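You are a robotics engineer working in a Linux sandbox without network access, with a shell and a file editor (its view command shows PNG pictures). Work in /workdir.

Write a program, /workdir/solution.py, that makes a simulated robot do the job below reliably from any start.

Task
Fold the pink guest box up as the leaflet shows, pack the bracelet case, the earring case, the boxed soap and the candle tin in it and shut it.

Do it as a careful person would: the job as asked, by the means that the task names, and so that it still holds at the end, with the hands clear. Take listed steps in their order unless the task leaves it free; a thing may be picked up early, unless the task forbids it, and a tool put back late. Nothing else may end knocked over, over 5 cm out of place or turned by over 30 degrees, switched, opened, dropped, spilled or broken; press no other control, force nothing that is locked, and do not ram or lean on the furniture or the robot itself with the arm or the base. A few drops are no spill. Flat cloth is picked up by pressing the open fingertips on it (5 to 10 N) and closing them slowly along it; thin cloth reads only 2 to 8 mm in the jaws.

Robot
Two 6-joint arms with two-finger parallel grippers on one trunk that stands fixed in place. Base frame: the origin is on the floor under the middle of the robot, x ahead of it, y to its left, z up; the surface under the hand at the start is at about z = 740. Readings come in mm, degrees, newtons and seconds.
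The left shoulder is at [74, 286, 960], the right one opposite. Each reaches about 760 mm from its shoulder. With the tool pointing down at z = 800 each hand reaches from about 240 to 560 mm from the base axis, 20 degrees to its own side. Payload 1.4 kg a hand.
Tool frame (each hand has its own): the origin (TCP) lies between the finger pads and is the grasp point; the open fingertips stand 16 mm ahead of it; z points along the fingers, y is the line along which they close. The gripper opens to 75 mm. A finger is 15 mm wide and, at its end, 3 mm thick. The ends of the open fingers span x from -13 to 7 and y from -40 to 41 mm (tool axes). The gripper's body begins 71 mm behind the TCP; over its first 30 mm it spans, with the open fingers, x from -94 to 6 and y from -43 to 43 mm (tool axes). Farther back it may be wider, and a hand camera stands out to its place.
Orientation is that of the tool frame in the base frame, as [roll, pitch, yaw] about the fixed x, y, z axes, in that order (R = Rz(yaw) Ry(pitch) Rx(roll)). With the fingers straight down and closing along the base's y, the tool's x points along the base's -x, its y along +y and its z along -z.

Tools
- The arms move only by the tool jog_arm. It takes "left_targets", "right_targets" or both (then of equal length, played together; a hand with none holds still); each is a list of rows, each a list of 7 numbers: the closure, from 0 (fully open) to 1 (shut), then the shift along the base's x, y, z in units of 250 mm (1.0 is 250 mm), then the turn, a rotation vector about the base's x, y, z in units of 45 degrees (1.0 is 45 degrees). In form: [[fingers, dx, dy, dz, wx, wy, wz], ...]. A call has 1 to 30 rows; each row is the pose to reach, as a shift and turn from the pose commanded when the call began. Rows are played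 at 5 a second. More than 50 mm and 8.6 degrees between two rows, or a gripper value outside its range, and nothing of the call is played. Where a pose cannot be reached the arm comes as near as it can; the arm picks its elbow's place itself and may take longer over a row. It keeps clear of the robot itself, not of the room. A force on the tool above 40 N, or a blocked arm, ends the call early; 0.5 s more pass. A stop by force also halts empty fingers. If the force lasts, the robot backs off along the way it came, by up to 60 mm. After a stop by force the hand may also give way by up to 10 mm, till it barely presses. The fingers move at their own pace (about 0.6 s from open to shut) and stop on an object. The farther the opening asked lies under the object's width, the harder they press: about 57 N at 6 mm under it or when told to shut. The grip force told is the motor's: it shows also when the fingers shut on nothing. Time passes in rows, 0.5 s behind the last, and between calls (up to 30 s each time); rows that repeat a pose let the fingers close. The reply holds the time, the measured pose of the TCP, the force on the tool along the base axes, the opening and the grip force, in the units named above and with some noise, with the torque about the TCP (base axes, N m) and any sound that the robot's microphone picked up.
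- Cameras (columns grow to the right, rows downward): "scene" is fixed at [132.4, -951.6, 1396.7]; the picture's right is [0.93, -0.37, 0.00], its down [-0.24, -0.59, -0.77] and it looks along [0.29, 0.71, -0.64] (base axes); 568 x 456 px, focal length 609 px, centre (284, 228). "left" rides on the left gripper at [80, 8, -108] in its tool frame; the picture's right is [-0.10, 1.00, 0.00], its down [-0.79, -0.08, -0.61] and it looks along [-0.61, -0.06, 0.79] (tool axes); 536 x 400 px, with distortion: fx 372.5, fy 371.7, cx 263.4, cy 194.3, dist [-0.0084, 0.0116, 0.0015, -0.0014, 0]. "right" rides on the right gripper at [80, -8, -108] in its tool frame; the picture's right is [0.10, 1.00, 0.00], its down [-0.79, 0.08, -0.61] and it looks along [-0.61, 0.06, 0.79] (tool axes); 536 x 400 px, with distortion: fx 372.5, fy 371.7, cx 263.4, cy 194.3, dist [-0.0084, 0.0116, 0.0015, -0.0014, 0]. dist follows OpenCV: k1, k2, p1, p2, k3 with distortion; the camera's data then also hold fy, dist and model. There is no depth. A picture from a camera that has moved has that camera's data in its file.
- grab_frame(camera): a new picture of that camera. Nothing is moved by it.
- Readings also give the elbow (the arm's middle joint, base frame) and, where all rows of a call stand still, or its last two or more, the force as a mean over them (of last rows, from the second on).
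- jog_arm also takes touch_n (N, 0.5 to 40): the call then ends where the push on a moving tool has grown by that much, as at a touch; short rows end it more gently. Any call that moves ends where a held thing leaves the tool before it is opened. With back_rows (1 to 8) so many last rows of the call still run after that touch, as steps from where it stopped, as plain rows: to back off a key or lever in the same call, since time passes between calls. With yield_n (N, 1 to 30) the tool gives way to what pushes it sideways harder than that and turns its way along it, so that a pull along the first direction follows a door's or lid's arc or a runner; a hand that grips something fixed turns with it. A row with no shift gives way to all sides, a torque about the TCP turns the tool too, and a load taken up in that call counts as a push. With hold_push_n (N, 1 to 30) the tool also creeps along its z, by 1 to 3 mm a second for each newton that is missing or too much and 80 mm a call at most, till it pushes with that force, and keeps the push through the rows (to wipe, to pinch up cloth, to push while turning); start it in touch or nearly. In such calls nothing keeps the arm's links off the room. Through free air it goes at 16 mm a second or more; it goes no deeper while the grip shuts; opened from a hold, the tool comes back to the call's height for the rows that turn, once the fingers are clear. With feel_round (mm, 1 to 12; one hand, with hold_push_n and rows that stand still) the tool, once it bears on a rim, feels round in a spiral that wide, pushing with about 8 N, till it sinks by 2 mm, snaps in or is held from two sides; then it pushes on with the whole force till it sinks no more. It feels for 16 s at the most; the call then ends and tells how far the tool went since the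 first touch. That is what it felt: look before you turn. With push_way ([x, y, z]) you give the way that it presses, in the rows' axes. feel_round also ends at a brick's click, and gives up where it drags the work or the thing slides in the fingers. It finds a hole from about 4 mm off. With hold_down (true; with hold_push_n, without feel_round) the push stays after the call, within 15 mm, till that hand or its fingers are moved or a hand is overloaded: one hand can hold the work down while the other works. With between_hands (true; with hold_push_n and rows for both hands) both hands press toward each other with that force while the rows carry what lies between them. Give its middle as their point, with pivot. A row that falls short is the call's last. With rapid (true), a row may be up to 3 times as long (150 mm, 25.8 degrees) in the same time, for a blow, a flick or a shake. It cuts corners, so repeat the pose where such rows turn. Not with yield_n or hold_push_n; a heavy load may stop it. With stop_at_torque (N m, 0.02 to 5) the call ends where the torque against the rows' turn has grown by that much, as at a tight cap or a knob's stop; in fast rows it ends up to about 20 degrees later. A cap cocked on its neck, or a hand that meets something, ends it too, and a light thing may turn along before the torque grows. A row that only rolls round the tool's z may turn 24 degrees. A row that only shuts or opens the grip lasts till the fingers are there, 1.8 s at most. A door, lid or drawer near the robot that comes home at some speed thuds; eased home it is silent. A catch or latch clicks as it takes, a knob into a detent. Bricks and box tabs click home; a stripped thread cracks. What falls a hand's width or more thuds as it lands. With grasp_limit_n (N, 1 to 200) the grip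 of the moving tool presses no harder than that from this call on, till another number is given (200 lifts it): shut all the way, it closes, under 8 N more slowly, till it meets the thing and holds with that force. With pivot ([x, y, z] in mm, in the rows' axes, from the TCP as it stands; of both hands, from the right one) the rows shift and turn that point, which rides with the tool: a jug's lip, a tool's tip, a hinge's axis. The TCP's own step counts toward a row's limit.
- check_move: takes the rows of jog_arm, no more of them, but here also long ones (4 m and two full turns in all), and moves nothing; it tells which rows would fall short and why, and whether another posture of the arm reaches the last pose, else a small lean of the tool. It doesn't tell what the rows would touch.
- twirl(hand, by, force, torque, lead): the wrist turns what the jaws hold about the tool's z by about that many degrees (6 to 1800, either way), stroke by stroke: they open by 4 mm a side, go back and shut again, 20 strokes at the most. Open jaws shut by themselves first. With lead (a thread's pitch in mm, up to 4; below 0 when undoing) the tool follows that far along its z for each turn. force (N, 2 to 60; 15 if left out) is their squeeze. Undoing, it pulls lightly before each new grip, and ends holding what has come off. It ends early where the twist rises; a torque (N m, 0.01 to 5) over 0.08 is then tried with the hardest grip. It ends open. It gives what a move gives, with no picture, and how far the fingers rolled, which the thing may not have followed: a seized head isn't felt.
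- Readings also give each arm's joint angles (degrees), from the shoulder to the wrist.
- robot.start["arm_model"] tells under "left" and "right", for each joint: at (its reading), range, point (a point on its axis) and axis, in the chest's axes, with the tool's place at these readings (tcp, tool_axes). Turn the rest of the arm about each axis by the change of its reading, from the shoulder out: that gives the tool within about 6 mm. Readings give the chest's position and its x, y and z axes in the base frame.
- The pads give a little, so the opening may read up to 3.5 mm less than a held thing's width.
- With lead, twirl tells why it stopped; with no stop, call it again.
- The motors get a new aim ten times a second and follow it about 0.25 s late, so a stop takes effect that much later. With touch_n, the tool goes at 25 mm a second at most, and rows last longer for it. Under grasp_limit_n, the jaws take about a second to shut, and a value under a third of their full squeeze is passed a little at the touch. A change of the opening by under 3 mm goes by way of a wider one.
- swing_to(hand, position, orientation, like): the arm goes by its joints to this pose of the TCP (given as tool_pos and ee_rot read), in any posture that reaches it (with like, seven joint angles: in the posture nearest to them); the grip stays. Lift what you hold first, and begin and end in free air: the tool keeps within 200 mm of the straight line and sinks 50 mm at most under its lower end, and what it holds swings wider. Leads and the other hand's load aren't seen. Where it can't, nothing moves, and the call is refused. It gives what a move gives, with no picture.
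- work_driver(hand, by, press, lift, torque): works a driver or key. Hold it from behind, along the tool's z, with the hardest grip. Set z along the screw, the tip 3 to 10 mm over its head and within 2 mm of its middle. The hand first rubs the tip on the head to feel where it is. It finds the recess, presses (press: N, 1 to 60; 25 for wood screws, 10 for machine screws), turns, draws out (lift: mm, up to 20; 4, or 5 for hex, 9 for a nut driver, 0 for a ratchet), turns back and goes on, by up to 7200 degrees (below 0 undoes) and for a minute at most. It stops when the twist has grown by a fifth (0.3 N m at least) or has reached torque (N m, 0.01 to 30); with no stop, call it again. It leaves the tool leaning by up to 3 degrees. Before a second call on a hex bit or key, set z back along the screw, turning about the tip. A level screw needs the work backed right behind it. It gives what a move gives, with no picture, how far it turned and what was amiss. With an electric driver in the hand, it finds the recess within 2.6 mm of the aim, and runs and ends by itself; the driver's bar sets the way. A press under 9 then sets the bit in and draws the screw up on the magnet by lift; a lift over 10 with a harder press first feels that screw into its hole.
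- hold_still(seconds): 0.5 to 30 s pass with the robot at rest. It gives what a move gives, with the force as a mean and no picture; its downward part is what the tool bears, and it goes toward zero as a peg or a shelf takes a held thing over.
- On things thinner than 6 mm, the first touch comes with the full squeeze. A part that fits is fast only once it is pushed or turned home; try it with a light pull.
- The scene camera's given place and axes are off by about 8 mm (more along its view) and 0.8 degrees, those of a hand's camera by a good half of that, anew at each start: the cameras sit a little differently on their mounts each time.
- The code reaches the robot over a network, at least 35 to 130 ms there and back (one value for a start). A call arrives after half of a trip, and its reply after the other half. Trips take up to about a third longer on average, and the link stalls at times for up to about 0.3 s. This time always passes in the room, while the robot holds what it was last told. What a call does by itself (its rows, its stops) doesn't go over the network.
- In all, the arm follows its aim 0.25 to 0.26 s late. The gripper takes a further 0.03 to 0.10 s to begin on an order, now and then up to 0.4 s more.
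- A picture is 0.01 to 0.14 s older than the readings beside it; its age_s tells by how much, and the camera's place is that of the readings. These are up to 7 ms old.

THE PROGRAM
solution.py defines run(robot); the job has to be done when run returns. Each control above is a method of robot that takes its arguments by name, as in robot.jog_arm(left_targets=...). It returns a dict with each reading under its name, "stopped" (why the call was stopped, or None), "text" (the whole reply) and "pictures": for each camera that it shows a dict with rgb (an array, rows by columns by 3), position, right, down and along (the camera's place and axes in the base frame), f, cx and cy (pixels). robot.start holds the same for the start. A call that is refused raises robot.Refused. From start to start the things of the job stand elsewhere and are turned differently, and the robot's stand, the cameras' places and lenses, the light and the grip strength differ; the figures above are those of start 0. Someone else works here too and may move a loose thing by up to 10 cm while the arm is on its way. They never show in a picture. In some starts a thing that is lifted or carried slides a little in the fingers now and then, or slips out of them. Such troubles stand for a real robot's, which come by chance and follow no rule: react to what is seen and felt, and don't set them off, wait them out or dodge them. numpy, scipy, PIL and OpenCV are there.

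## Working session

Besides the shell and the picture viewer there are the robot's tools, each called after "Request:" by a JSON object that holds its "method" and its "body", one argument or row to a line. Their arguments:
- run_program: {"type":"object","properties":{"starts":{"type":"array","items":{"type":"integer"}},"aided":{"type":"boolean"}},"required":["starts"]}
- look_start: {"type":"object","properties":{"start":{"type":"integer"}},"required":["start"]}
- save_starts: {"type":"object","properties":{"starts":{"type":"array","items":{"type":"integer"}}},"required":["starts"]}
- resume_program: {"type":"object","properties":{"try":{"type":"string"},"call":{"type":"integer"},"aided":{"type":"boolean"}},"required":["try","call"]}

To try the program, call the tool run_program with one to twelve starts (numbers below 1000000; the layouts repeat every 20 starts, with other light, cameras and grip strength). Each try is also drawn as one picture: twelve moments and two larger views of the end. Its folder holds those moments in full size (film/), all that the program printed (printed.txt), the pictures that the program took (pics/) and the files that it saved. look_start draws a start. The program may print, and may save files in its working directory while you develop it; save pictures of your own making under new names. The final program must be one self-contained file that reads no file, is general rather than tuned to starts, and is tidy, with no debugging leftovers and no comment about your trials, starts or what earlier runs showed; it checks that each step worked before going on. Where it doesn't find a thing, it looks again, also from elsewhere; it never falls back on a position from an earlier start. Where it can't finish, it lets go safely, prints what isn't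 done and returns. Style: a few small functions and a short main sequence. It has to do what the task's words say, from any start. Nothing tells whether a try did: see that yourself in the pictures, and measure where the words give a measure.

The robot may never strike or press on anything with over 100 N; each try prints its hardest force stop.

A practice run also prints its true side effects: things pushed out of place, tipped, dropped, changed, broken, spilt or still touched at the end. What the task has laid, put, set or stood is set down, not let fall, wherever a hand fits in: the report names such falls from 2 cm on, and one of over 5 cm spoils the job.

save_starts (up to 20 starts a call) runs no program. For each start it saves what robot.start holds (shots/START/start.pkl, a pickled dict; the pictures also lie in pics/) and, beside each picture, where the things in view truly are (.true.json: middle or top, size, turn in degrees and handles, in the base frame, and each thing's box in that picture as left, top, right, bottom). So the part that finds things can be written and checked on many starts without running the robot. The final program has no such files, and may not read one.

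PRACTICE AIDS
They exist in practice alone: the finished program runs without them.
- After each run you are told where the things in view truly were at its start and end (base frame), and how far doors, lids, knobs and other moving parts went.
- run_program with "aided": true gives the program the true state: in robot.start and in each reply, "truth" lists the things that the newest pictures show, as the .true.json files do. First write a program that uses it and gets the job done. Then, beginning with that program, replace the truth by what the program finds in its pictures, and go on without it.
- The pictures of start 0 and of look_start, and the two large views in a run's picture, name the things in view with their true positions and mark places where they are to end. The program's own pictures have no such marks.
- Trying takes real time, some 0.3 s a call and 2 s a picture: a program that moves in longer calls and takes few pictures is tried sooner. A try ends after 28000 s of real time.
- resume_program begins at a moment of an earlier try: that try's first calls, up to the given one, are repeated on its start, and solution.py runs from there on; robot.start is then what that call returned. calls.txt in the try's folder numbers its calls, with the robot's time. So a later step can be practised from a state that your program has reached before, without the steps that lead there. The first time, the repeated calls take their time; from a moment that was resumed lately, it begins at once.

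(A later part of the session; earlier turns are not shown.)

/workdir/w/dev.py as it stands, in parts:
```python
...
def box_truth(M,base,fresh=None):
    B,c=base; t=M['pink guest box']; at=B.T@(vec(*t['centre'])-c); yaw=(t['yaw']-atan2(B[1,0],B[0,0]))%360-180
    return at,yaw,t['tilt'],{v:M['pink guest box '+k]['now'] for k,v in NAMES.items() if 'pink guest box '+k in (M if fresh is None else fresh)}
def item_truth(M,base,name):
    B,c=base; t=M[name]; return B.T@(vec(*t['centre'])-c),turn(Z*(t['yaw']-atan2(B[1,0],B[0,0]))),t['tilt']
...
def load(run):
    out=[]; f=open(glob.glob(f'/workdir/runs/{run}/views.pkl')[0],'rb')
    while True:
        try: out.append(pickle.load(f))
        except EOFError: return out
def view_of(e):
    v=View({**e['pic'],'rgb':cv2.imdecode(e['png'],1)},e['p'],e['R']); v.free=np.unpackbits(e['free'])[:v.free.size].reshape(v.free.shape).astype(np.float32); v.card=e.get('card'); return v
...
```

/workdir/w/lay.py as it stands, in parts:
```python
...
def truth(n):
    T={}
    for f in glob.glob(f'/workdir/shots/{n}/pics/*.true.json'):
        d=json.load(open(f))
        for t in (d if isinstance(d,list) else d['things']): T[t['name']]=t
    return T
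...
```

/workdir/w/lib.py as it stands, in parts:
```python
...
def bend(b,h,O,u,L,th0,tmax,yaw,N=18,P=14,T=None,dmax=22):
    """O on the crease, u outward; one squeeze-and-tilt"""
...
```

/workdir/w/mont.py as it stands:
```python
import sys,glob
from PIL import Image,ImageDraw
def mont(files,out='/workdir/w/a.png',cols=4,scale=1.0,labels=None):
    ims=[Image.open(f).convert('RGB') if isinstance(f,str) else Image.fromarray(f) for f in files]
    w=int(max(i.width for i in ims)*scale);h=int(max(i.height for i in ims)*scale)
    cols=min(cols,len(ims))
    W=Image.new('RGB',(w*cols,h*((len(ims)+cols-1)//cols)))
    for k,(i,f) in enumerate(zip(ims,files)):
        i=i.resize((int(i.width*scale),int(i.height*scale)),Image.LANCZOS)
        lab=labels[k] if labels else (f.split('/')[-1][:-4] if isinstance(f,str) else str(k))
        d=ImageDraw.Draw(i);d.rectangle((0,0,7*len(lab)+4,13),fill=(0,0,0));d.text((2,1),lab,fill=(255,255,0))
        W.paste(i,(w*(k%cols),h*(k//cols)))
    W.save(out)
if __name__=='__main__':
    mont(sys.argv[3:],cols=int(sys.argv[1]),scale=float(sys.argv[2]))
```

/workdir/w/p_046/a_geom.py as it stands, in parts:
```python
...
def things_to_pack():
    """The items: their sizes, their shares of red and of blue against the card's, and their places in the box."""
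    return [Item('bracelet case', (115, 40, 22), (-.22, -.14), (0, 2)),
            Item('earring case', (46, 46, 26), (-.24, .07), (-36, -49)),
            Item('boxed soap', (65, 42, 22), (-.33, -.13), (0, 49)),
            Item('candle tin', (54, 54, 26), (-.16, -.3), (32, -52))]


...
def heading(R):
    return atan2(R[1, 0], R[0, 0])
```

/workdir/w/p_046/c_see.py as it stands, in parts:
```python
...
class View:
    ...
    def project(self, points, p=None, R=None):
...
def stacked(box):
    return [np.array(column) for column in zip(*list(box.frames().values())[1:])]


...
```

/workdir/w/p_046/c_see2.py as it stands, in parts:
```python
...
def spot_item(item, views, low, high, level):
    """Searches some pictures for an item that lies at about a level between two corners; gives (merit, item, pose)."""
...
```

```bash
cd /workdir; d=$(ls -d runs/* | tail -1); echo $d; cat $d/log.txt | cut -c1-200
```

```text
runs/047_start108
253 see [41. -4.] -2.1 q0.69 err [-0.3  2.2] -0.3 I=20/17
hold [ 24.2 -43.8   0. ] [ 29.9 -14.   48.7] [ 0.   0.  -2.1]
257 k5 [41. -7.] -2  Sn=84 Efn=82 Eff=83 Ebn=90 Ebf=89 F=51 T=32 I=26 | l [ 30. 128.  67.] off [-0. -0.  5.] w 57 g 0 f [-2.  2.  3.]
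258 k5.7 [41. -7.] -2  Sn=83 Efn=84 Eff=84 F=61 T=31 | l [ 31. 115.  70.] off [1. 2. 4.] w 57 g 0 f [-3.  3.  1.]
259 k6.3 [41. -7.] -2  Efn=86 Eff=87 F=73 T=28 I=23 | l [30. 98. 72.] off [1. 0. 5.] w 57 g 0 f [-2.  2.  2.]
260 k7.0 [41. -7.] -2  Efn=88 Eff=88 F=83 T=26 I=21 | l [30. 84. 71.] off [ 1. -1.  6.] w 57 g 0 f [-6.  4.  3.]
261 k7.7 [41. -7.] -2  Efn=91 Eff=90 F=89 T=27 I=23 | l [30. 75. 70.] off [ 1. -5. 10.] w 55 g 1 f [-2.  2.  2.]
262 k8.3 [41. -7.] -2  Efn=93 Eff=93 F=90 T=36 I=29 | l [29. 69. 64.] off [ 1. -6. 10.] w 55 g 1 f [-3.  3.  4.]
263 k9.0 [41. -7.] -2  F=88 T=60 I=32 | l [30. 68. 52.] off [ 1. -7.  4.] w 53 g 1 f [-6.  5.  4.]
264 k9.7 [41. -7.] -2  Sn=85 Efn=92 Eff=92 T=61 I=49 | l [30. 67. 42.] off [ 1. -5.  6.] w 46 g 1 f [-2.  2.  5.]
265 k10.3 [41. -7.] -2  Sn=86 Efn=90 Eff=90 T=62 I=69 | l [30. 71. 33.] off [ 2. -2.  9.] w 36 g 1 f [ 5. -5.  5.]
266 k11.0 [41. -7.] -2  Sn=87 Efn=89 Eff=89 T=65 I=91 | l [30. 76. 23.] off [ 1. -2.  8.] w 24 g 3 f [-6.  5.  5.]
267 wait [41. -7.] -2  T=64 I=93 | l [29. 75. 21.] off [ 1. -3.  6.] w 24 g 2 f [-1.  0.  3.]
271 deep0.2 [41. -7.] -2  Sf=87 F=89 I=97 | l [30. 75. 10.] off [ 2. -2. -2.] w 25 g 1 f [ 0. -0.  3.]
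272 deep0.3 [41. -7.] -2  T=62 I=99 | l [29. 76.  1.] off [ 1. -1. -9.] w 27 g 0 f [ 3. -2.  4.]
273 deep0.5 [41. -7.] -2   | l [29. 76.  0.] off [ 0. -1. -7.] w 28 g 0 f [-0.  1.  8.]
274 deep0.7 [41. -7.] -2   | l [29. 76. -0.] off [ 0.  0. -5.] w 30 g 0 f [-1.  1. 12.]
275 deep0.8 [41. -7.] -2   | l [28. 77. -1.] off [-0.  1. -3.] w 31 g 0 f [-0.  1. 16.]
276 deep1.0 [41. -7.] -2   | l [28. 79. -1.] off [-0.  3. -1.] w 34 g 0 f [-2.  4. 19.]
```

```bash
cd /workdir; for s in 100 115 111; do echo == $s; cut -c1-210 runs/046_start$s/log.txt | grep -v offset | head -14; done; for s in 110 119; do echo == $s; cut -c1-130 runs/046_start$s/log.txt | grep -v -e offset -e ' see ' -e confirm | tail -n +5 | head -64; done
```

```text
== 100
blank 2.2205798760775863 [ 436. -152.    0.] 0.0
TRUE base [ 433. -181.  752.] -1.0
   ! 18 ['left hand out of reach, approached as far as the arm can: row 7 (row 7: joint 4 at its end (1 is at the shoulder); short by 8.0 mm and 3.0 degrees)']
RETRY HeldUp('the left arm could not swing') ['attempt', 'get_ready', 'calibrate', 'fly', 'swing']
19 retry [0. 0.] -0   
   ! 24 ['left hand out of reach, approached as far as the arm can: row 2 (row 2: joint 4 at its end (1 is at the shoulder); short by 10.0 mm and 1.0 degrees)']
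RETRY HeldUp('the left arm could not swing') ['attempt', 'get_ready', 'find_blank', 'fly', 'swing']
25 retry [0. 0.] -0   
   ! 30 ['left hand out of reach, approached as far as the arm can: row 2 (row 2: joint 4 at its end (1 is at the shoulder); short by 21.0 mm and 2.0 degrees)']
RETRY HeldUp('the left arm could not swing') ['attempt', 'get_ready', 'find_blank', 'fly', 'swing']
31 retry [0. 0.] -0   
   ! 36 ['left hand out of reach, approached as far as the arm can: row 1 (row 1: joint 4 at its end (1 is at the shoulder); short by 9.0 mm and 1.0 degrees)']
FAILED finding the blank HeldUp('the left arm could not swing') ['attempt', 'get_ready', 'find_blank', 'fly', 'swing']
37 end [0. 0.] -0   
== 115
blank 2.4878169365731693 [468.  32.   0.] -2.0
TRUE base [493.  45. 752.] -1.2
left 12 [-23.11 -12.88   2.9   -0.07  -1.32  -1.04   0.09  -0.72   0.04  -0.33   0.83   3.8    1.8    4.08  -2.38  -0.27  -0.03  -0.16   0.     0.09   0.04   0.38   0.7    0.  ] [0.6 1.7 1.3 0.8 0.8 0.6 1.1 0.7
   ! 37 ['right hand out of reach, approached as far as the arm can: row 9 (row 9: joint 4 at its end (1 is at the shoulder); short by 8.0 mm and 2.0 degrees)']
RETRY HeldUp('the right arm could not swing') ['attempt', 'get_ready', 'calibrate', 'fly', 'swing']
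38 retry [0. 0.] 0   
   ! 43 ['right hand out of reach, approached as far as the arm can: row 9 (row 9: joint 4 at its end (1 is at the shoulder); short by 6.0 mm and 8.0 degrees)']
RETRY HeldUp('the right arm could not swing') ['attempt', 'get_ready', 'find_blank', 'fly', 'swing']
44 retry [0. 0.] 0   
   ! 49 ['right hand out of reach, approached as far as the arm can: row 4 (row 4: joint 4 at its end (1 is at the shoulder); short by 5.0 mm and 4.0 degrees)']
RETRY HeldUp('the right arm could not swing') ['attempt', 'get_ready', 'find_blank', 'fly', 'swing']
50 retry [0. 0.] 0   
   ! 55 ['right hand out of reach, approached as far as the arm can: row 2 (row 2: joint 4 at its end (1 is at the shoulder); short by 4.0 mm and 3.0 degrees)']
FAILED finding the blank HeldUp('the right arm could not swing') ['attempt', 'get_ready', 'find_blank', 'fly', 'swing']
== 111
blank 1.3831124626393838 [ 300. -152.    0.] -2.0
TRUE base [ 290. -166.  752.] 1.1
left 12 [35.06 12.67  1.25 -0.54 -1.06 -3.28 -0.08 -0.13  0.25  5.15 -1.   -1.21  1.55  0.96 -3.22  0.01 -0.31  0.01  0.    0.05  0.06  0.33  0.61  0.  ] [0.5 1.5 1.2 1.  0.4 0.8 0.8 1.1 0.7 0.4 1.1 1.1]
   camera [-0.6  0.7 -0.8  0.   0.2  0. ] 130 84 0.42
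right 12 [17.63 13.48  0.27  0.03 -1.11 -2.95 -0.04  0.86 -0.61  1.95  0.26  2.1  -4.68  0.28  0.98  0.21 -0.13  0.05  0.    0.01 -0.    0.59  0.63  0.  ] [0.6 0.3 0.5 0.4 0.2 1.6 1.1 0.5 0.9 0.5 0.5 0.8]
KEPT get_ready 59 73.5 cpu 17
    confirm candle t [  19. -445.   10.] 0.73 0.64 err [ 0.8 -0.6  0.4] 0 tilt 1/0
    confirm boxed so [ 45. 420.   6.] 0.65 0.66 err [ 0.2 -1.1 -2.1] 0 tilt 15/16
    confirm earring  [ 29. 289.  10.] 0.58 0.62 err [ 0.1 -0.5 -0.4] 0 tilt 1/0
room right -13.0
RETRY NoRoom('the hands have no room') ['attempt', 'find_items', 'confirm', 'look', 'choose']
87 retry [0. 0.] -0   
room right -13.0
RETRY NoRoom('the hands have no room') ['attempt', 'find_items', 'confirm', 'look', 'choose']
== 110
KEPT get_ready 59 77.4 cpu 15
KEPT find_items 91 147.3 cpu 54
96 held [0. 0.] -0   | r [-84. -62.   2.] off [22.  4.  4.] w 15
106 held [-1. -0.] -0  Sn=8 | r [-86. -62.   2.] off [22.  2.  3.] w 14
116 held [3. 0.] -0  Sn=38 | r [-105.  -63.   12.] off [ 3.  1. 13.] w 49
127 top [4. 0.] 1  Sn=146 Efn=-24 Ebn=-24 | r [-11. -62.  19.] off [-1.  3.  1.] w 75
bring [442.   12.4] [-26.   -0.9  -0. ]
146 held [-19.   1.] 1  Sn=88 Efn=-36 Ebn=-36 | l [55. 87. -4.] off [-30.   7.  -3.] w 0
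   ! 153 ['stopped in row 5 (left hand): the force on the tool passed its limit at 40 N (the readings are from after the stop); th
166 held [-18.   1.] 1   | l [62. 83. -2.] off [-25.   4.  -0.] w 12
   ! 173 ['stopped in row 5 (left hand): the force on the tool passed its limit at 40 N (the readings are from after the stop); th
187 held [-18.   1.] 1  Sf=6 | l [55. 72. -5.] off [-33.   3.  -3.] w 0
   ! 196 ['stopped in row 3 (left hand): the arm was blocked (hand on something outside); the commanded pose is now the measured o
   ! 208 ['stopped in row 30 (left hand): the arm was blocked (hand on something outside); the commanded pose is now the measured 
RETRY HeldUp('stopped in row 30 (left hand): the arm was blocked (hand on something outside); the commanded pose is now the measur
208 retry [-24.   1.] 3  Sf=120 Eff=-7 Ebf=-7 
227 top [-52.  -2.] 13  Sf=150 Eff=-38 Ebf=-38 | r [-30. -69.  15.] off [-6. -6. -3.] w 75
KEPT fold_sides 234 491.2 cpu 111
244 top [-52.  -2.] 13  Sf=90 Eff=-34 Ebf=157 | r [ 26. -34.  35.] off [-1. -0.  1.] w 2
253 top [-52.  -2.] 13  Ebn=157 Ebf=91 | r [-110.  -65.   34.] off [2. 1. 0.] w 2
KEPT fold_back_ears 261 579.2 cpu 132
in the way earring case
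    fit earring  [-93. 246.   9.] 0.78 1.23 err [ 0.9  0.6 -0.7] -0 tilt 1/0
   home [-0.   2.1  0. ] [ 0.4 -0.3 -1.6]
267 at [-53.  -2.] 13  Ebn=91 | l [-91. 247.   6.] off [ 1. -1.  1.] w 72
268 shut [-53.  -2.] 13   | l [-93. 247.   5.] off [ 0. -1.  0.] w 45
    fit earring  [-78. 338.  61.] 0.70 0.70 err [ 1.9  0.8 -3.1] 1 tilt 1/0
   seat [-0.6 -0.2 -2.3]
   home [-0.7  2.1  0. ] [ 0.1 -0.2 -1.2]
273 down [-53.  -2.] 13   | l [-80. 340.   4.] off [ 1. -2. -3.] w 45
    fit earring  [-82. 340.   9.] 0.74 1.23 err [ 0.6  0.  -1.3] 0 tilt 1/0
281 held [-53.  -2.] 13  Sf=87 T=28 I=20 | l [-97. 156.  16.] off [ 0. -6. 17.] w 51
292 held [-52.  -6.] 13  T=30 I=32 | l [-94. 151.  15.] off [ 2. -8. 16.] w 49
308 top [-52.  -6.] 13  Sf=91 Eff=139 T=9 I=14 | l [-6. 61. 34.] off [-1.  1. -0.] w 2
317 top [-52.  -6.] 13  Efn=139 Eff=80 | l [-119.   35.   35.] off [ 3. -1.  1.] w 2
KEPT fold_front_ears 325 730.9 cpu 162
334 rolled [-52.  -6.] 13  Efn=90 Eff=90 F=90 T=98 I=49 | l [-83.  67.  23.] off [ 2. -4.  8.] w 28
336 shut [-52.  -6.] 13  T=71 I=109 | l [-85.  77.   5.] off [ 2. -1. -6.] w 8
   ! 337 ['heard: click, click']
337 down [-52.  -6.] 13  T=81 I=99 | l [-85.  76.  -3.] off [ 2. -2. -5.] w 9
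KEPT fold_front 347 786.5 cpu 169
352 held [-52.  -6.] 13  T=89 I=90 Wf=5 | r [  64. -233.   -3.] off [-28.  -8.  -2.] w 0
   ! 361 ['stopped in row 3 (right hand): the arm was blocked (hand on something outside); the commanded pose is now the measured 
374 top [-53.  -6.] 12  Wf=168 | r [  10. -245.    6.] off [-1. -2. -6.] w 75
386 held [-53.  -6.] 12  Wf=98 | r [ -69. -263.    1.] off [27.  3.  2.] w 7
396 held [-54.  -6.] 12  Wn=5 | r [ -74. -263.    1.] off [23.  3.  3.] w 10
406 held [-53.  -6.] 13  Wn=20 | r [ -76. -264.   -1.] off [22.  1. -0.] w 0
415 top [-53.  -6.] 13  Wn=163 | r [ -11. -249.   10.] off [ 3. -1. -2.] w 75
in the way candle tin
    fit candle t [  61. -403.    7.] 0.83 1.12 err [ 2.   1.1 -2.8] -0 tilt 1/0
   home [-1.   0.5  0. ] [ 2.4 -1.2  2.4]
429 at [-53.  -6.] 13  Wn=95 | r [  61. -403.    6.] off [ 2. -1.  4.] w 75
430 shut [-53.  -6.] 13   | r [  61. -403.    4.] off [ 1. -1.  1.] w 52
    fit candle t [ -79. -500.   59.] 0.79 0.85 err [ 3.5 -0.6 -1.9] 0 tilt 1/0
   seat [-1.4  0.1 -3.3]
   home [-2.  -0.4  0. ] [ 1.  -0.4  0. ]
435 down [-53.  -6.] 13   | r [ -83. -497.   -5.] off [ 0.  3. -2.] w 52
    fit candle t [ -83. -497.   -3.] 0.83 1.12 err [ 2.9  0.3 -3.5] 0 tilt 0/0
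443 held [-52.  -7.] 13  P=6 | r [  12. -305.    3.] off [-6. 22.  5.] w 17
453 held [-52.  -8.] 13  P=12 | r [  14. -310.    3.] off [-5. 20.  4.] w 14
462 top [-52.  -8.] 13  P=123 | r [   4. -263.   30.] off [-1.  5. -2.] w 75
KEPT fold_wings_and_flap 469 1059.7 cpu 205
474 up [-52.  -8.] 13  L=2 Wn=90 P=72 | r [-115. -103.  152.] off [ 1. -3. -2.] w 3
476 rest [-52.  -8.] 13  L=-1 | r [ -93. -211.  122.] off [-1.  0. -1.] w 30
== 119
   camera [-0.3  0.4 -1.  -0.  -0.2 -0.1] 157 99 0.33
right 12 [-10.82   0.7   -0.39   0.    -0.34  -0.27   0.01  -0.71  -0.06  -1.61  -0.66   0.7    7.81   1.96  -4.18   0.36  -0.09  
KEPT get_ready 59 74.0 cpu 17
KEPT find_items 91 140.2 cpu 56
96 held [0. 0.] 0   | r [-93. -67.   6.] off [13. -1.  8.] w 28
106 held [-1.  0.] 0   | r [-87. -66.  -1.] off [20. -0.  0.] w 0
116 held [-5. -1.] -1  Sn=12 | r [-93. -66.  -1.] off [15. -0.  0.] w 0
126 held [-5. -1.] -1   | r [-98. -64.   5.] off [12.  0.  7.] w 26
136 held [-6. -1.] -1   | r [-99. -65.   5.] off [13. -1.  6.] w 22
146 top [-2. -2.] 1  Sn=148 Efn=-28 Ebn=-28 | r [-11. -67.  22.] off [ 7. -1.  4.] w 75
bring [496.3 -85.8] [-79.9  80.2  -0. ]
in the way boxed soap
    fit boxed so [-105.  269.    9.] 0.71 1.22 err [0.4 0.7 1.1] 0 tilt 1/0
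   home [-1.3 -2.7  0. ] [ 0.7  0.3 -2.4]
158 at [-2. -2.] 1  Sn=90 Efn=-36 Ebn=-34 | l [-105.  268.    7.] off [1. 2. 2.] w 75
159 shut [-2. -2.] 1   | l [-106.  268.    6.] off [0. 2. 1.] w 64
    fit boxed so [-101.  379.   60.] 0.64 0.82 err [ 0.3  2.1 -1.1] 1 tilt 3/0
   seat [ 1.1  0.7 -1.7]
   home [2.6 1.7 0. ] [-0.1 -0.6  0.1]
166 down [-2. -2.] 1   | l [-101.  383.    6.] off [-5.  0. -0.] w 64
    fit boxed so [-102.  382.    8.] 0.70 1.22 err [-0.2  1.8  0.1] -0 tilt 3/0
181 held [-86.  79.] 1  Sf=3 | r [-9. 11.  3.] off [-29.  -2.   4.] w 25
191 held [-83.  79.] 1  Sf=9 | r [-7. 11.  1.] off [-29.  -4.   3.] w 20
   ! 200 ['stopped in row 3 (right hand): the arm was blocked (hand on something outside); the commanded pose is now the measured 
213 top [-100.   76.] -5  Sf=143 Eff=-16 Ebf=-16 | r [-85.  -4.  13.] off [-4. -8. -6.] w 75
KEPT fold_sides 220 421.1 cpu 100
bring [397.5  -6.9] [18.5  0.8  0. ]
237 top [-82.  79.] -5  Sf=91 Eff=-11 Ebf=157 | r [-17.  27.  36.] off [-1.  3.  2.] w 2
246 top [-82.  78.] -5  Sn=88 Sf=85 Ebn=157 Ebf=90 | r [-156.   38.   35.] off [2. 2. 1.] w 2
KEPT fold_back_ears 254 517.2 cpu 121
259 held [-83.  77.] -5  Sn=90 T=10 I=3 | l [-77. 230.   3.] off [ -1. -17.   5.] w 15
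269 held [-83.  75.] -5  T=40 I=19 | l [-76. 238.  16.] off [-1. -7. 18.] w 51
285 top [-83.  75.] -5  Sf=89 Eff=139 Ebn=90 T=17 I=5 | l [-20. 125.  31.] off [-2. -1. -3.] w 2
294 top [-83.  75.] -5  Efn=139 Eff=80 | l [-138.  139.   34.] off [-0.  3.  0.] w 2
KEPT fold_front_ears 302 631.6 cpu 147
311 rolled [-83.  75.] -5  Efn=90 Eff=90 F=90 T=98 I=44 | l [-90. 155.  24.] off [ 0. -4. 10.] w 30
313 shut [-83.  75.] -5  T=67 I=113 | l [-90. 165.   3.] off [-0. -0. -8.] w 8
314 down [-83.  75.] -5  T=80 I=101 | l [-90. 166.  -3.] off [ 0.  0. -5.] w 9
   ! 317 ['heard: click, click']
317 shut [-84.  76.] -5 1 T=82 I=98 | l [-91. 166.   3.] off [-1.  0. -8.] w 8
318 down [-84.  76.] -5   | l [-91. 166.  -3.] off [-1.  0. -5.] w 9
KEPT fold_front 328 697.7 cpu 154
333 held [-84.  76.] -5  Wf=8 | r [ -33. -174.    3.] off [-22.   2.   4.] w 24
343 held [-84.  76.] -5  T=89 Wf=21 | r [ -40. -172.   -3.] off [-28.   3.  -2.] w 0
353 top [-84.  75.] -6  Wf=166 | r [ -95. -171.    6.] off [-2. -2. -6.] w 75
bring [413.7  -5.6] [ 9.6 -0.   0. ]
372 held [-79.  75.] -7 13 I=90 Wf=97 | r [-177. -163.   -4.] off [17. -5. -3.] w 1
382 held [-79.  74.] -7 13  | r [-180. -162.   -1.] off [16. -6.  0.] w 15
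392 held [-80.  74.] -8 13  | r [-181. -155.   -4.] off [19. -0. -3.] w 5
402 held [-81.  74.] -8 13  | r [-188. -154.   -4.] off [15. -0. -2.] w 13
412 held [-83.  74.] -9 13  | r [-189. -152.   -9.] off [15.  2. -8.] w 0
422 held [-86.  73.] -9 13  | r [-199. -151.   -6.] off [11.  2. -5.] w 13
432 held [-100.   73.] -11 16  | r [-204. -149.  -13.] off [  9.   5. -11.] w 0
room right 7.46
442 held [-136.   82.] -3 24  | r [-212. -129.  -16.] off [ 15.   6. -15.] w 0
   ! 450 ["right hand out of reach, approached as far as the arm can: row 2 (row 2: the arm would meet the robot's body; short by 
RETRY Failed('the box does not look as expected') ['attempt', 'fold_wings_and_flap', 'fold_up', 'flick', 'see']
453 retry [-155.   84.] 2 13  
   ! 465 ["right hand out of reach, approached as far as the arm can: row 2 (row 2: the arm would meet the robot's body; short by 
RETRY Failed('the box does not look as expected') ['attempt', 'see']
468 retry [-155.   84.] 2 13  
   ! 480 ["right hand out of reach, approached as far as the arm can: row 2 (row 2: the arm would meet the robot's body; short by 
RETRY Failed('the box does not look as expected') ['attempt', 'see']
483 retry [-155.   84.] 2 13  
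```

```bash
cd /workdir; cat > w/t31.py <<'E'
import sys; sys.path.insert(0,'/workdir/w')
import lay,numpy as np
for n in range(20):
    t=lay.truth(n); b=t['pink guest box']; d=t.get('packing board')
    print(n,b['centre'][:2],b['yaw']%360-180,'|',d and (np.array(d['centre'])-b['centre'])[:2],d and d['yaw']+90,'|',' '.join(f"{k[:4]}{(np.array(t[k]['centre'])-b['centre'])[:2].astype(int)}" for k in ('bracelet case','earring case','boxed soap','candle tin') if k in t))
E
python3 w/t31.py
cat > w/t32.py <<'E'
import sys; sys.path.insert(0,'/workdir/w')
from dev import *
V=[e for e in load('046_start111') if e['tag']=='survey'][:8]
it=things_to_pack()[0]
print(item_truth(V[3]['truth'],V[0]['true_base'],it.name)[0])
for vs,y in ((V[:4],330),(V[4:],-450)):
    for f in spot_item(it,[view_of(e) for e in vs],(-260,y-230),(300,y+270),-6): print(round(f[0],2),f[2],round(heading(f[3])))
from mont import mont
mont([cv2.imdecode(e['png'],1) for e in V[:4]],cols=4,scale=.7)
E
python3 w/t32.py
```

```text
0 [433.0, -181.0] -1.0 | [  0. -22.] -1.0 | brac[-95 383] earr[-49 254] boxe[ 37 381] cand[   0 -427]
1 [348.0, -128.0] 0.0 | [  0. -22.] 0.0 | brac[ 14 466] earr[-154  255] boxe[-95 351] cand[ -59 -411]
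2 [458.0, 10.0] -7.0 | None None | brac[ 48 317] earr[-55 397] boxe[266 206] cand[ -33 -520]
3 [298.0, -178.0] 0.0 | [  0. -22.] 0.0 | brac[-20 405] earr[-40 255] boxe[183 238] cand[ -42 -441]
4 [282.0, -139.0] 0.0 | [  0. -22.] 0.0 | brac[ 33 435] earr[ -6 290] boxe[ 84 245] cand[  68 -436]
5 [435.0, -194.0] 1.0 | [  0. -22.] 1.0 | brac[  1 412] earr[-122  335] boxe[146 362] cand[ -29 -478]
6 [448.0, -28.0] -1.0 | [  0. -22.] -1.0 | brac[ 94 376] earr[-137  207] boxe[-43 400] cand[ -34 -403]
7 [437.0, -130.0] 1.0 | [  0. -22.] 1.0 | brac[-39 372] earr[-91 472] boxe[104 345] cand[ 134 -382]
8 [346.0, -79.0] 1.0 | [  1. -21.] 1.0 | brac[-16 387] earr[-128  242] boxe[ 98 426] cand[ 157 -355]
9 [448.0, -28.0] 0.0 | [  0. -22.] 0.0 | brac[108 416] earr[ 33 274] boxe[179 314] cand[ -49 -428]
10 [439.0, 9.0] -2.0 | [  0. -22.] -2.0 | brac[192 335] earr[-87 248] boxe[ 48 247] cand[  48 -405]
11 [290.0, -166.0] 1.0 | [  1. -21.] 1.0 | brac[-78 422] earr[ 23 290] boxe[ 37 422] cand[  27 -444]
12 [493.0, -57.0] -1.0 | [  0. -21.] -1.0 | brac[-114  351] earr[-22 263] boxe[ 79 433] cand[ 113 -370]
13 [398.0, -78.0] 0.0 | [  0. -22.] 0.0 | brac[-23 290] earr[-147  234] boxe[ 90 337] cand[ 135 -434]
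14 [447.0, -57.0] 1.0 | [  0. -21.] 1.0 | brac[-74 388] earr[-148  243] boxe[156 340] cand[ 128 -445]
15 [493.0, 45.0] -1.0 | [  0. -22.] -1.0 | brac[ 47 420] earr[-114  308] boxe[188 235] cand[ 124 -434]
16 [448.0, 21.0] 1.0 | [  0. -22.] 1.0 | brac[-44 367] earr[-166  200] boxe[132 308] cand[  -9 -500]
17 [348.0, -28.0] 0.0 | [  0. -22.] 0.0 | brac[130 368] earr[-70 465] boxe[-138  208] cand[  18 -529]
18 [444.0, -57.0] -2.0 | [ -1. -22.] -2.0 | brac[ 19 312] earr[131 289] boxe[  7 447] cand[  47 -560]
19 [498.0, -78.0] 0.0 | [  0. -22.] 0.0 | brac[130 374] earr[142 203] boxe[-105  268] cand[  13 -432]
[-69.8 423.4   7. ]
0.37 [-70.6 419.5   4.6] 0
0.29 [-32.1 426.4   1.7] 7
0.24 [-42.1 425.9   7.6] 3
0.27 [-35.1 420.2   9.3] 9
0.46 [-68.3 425.2   2.6] 172
0.51 [-187.3 -223.3    2.8] -2
0.38 [ 191.6 -252.1    2.2] 0
0.53 [-185.5 -231.4    9.4] 178
0.34 [-181.1 -188.7    7. ] 167
0.35 [-180.9 -203.1    5.1] 170
```

View /workdir/w/a.png

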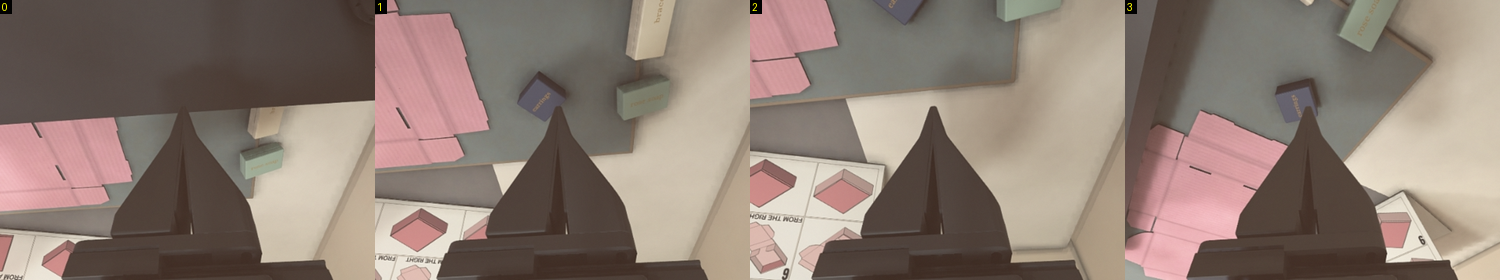

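```bash
cd /workdir; cat > w/t33.py <<'E'
import sys; sys.path.insert(0,'/workdir/w')
from dev import *
m=pickle.load(open('/workdir/runs/046_start102/state_get_ready.pkl','rb'))[1]
print(m.get('packing board'),m['pink guest box'])
from mont import mont
ims=[]
def draw(e,box,col):
    v=view_of(e); im=v.picture['rgb'].copy()
    for R,t,panel in zip(*stacked(box),PANELS.values()):
        cv2.polylines(im,[np.round(v.project((panel[3]-Z*1.5)@R.T+t)).astype(np.int32)],True,col,1)
    return im
for run,calls in (('046_start105',(264,268)),('046_start102',(207,212))):
    for e in load(run):
        if calls[0]<=e['call']<=calls[1]:
            b=Box(); at,yaw,_,bend=box_truth(e['truth'],e['true_base']); b.at=at*(1,1,0); b.yaw=yaw; b.bend.update(bend); ims.append(draw(e,b,(0,255,0)))
mont(ims,cols=4,scale=.75)
E
python3 w/t33.py
```

```text
{'name': 'packing board', 'centre': [444.0, -47.0, 744.0], 'size': [880.0, 310.0, 9.0], 'yaw': -90.0, 'tilt': 0, 'foot_top_z': [740.0, 749.0]} {'name': 'pink guest box', 'centre': [458.0, 10.0, 750.0], 'size': [173.0, 183.0, 3.0], 'yaw': 173.0, 'tilt': 0, 'foot_top_z': [749.0, 752.0]}
```

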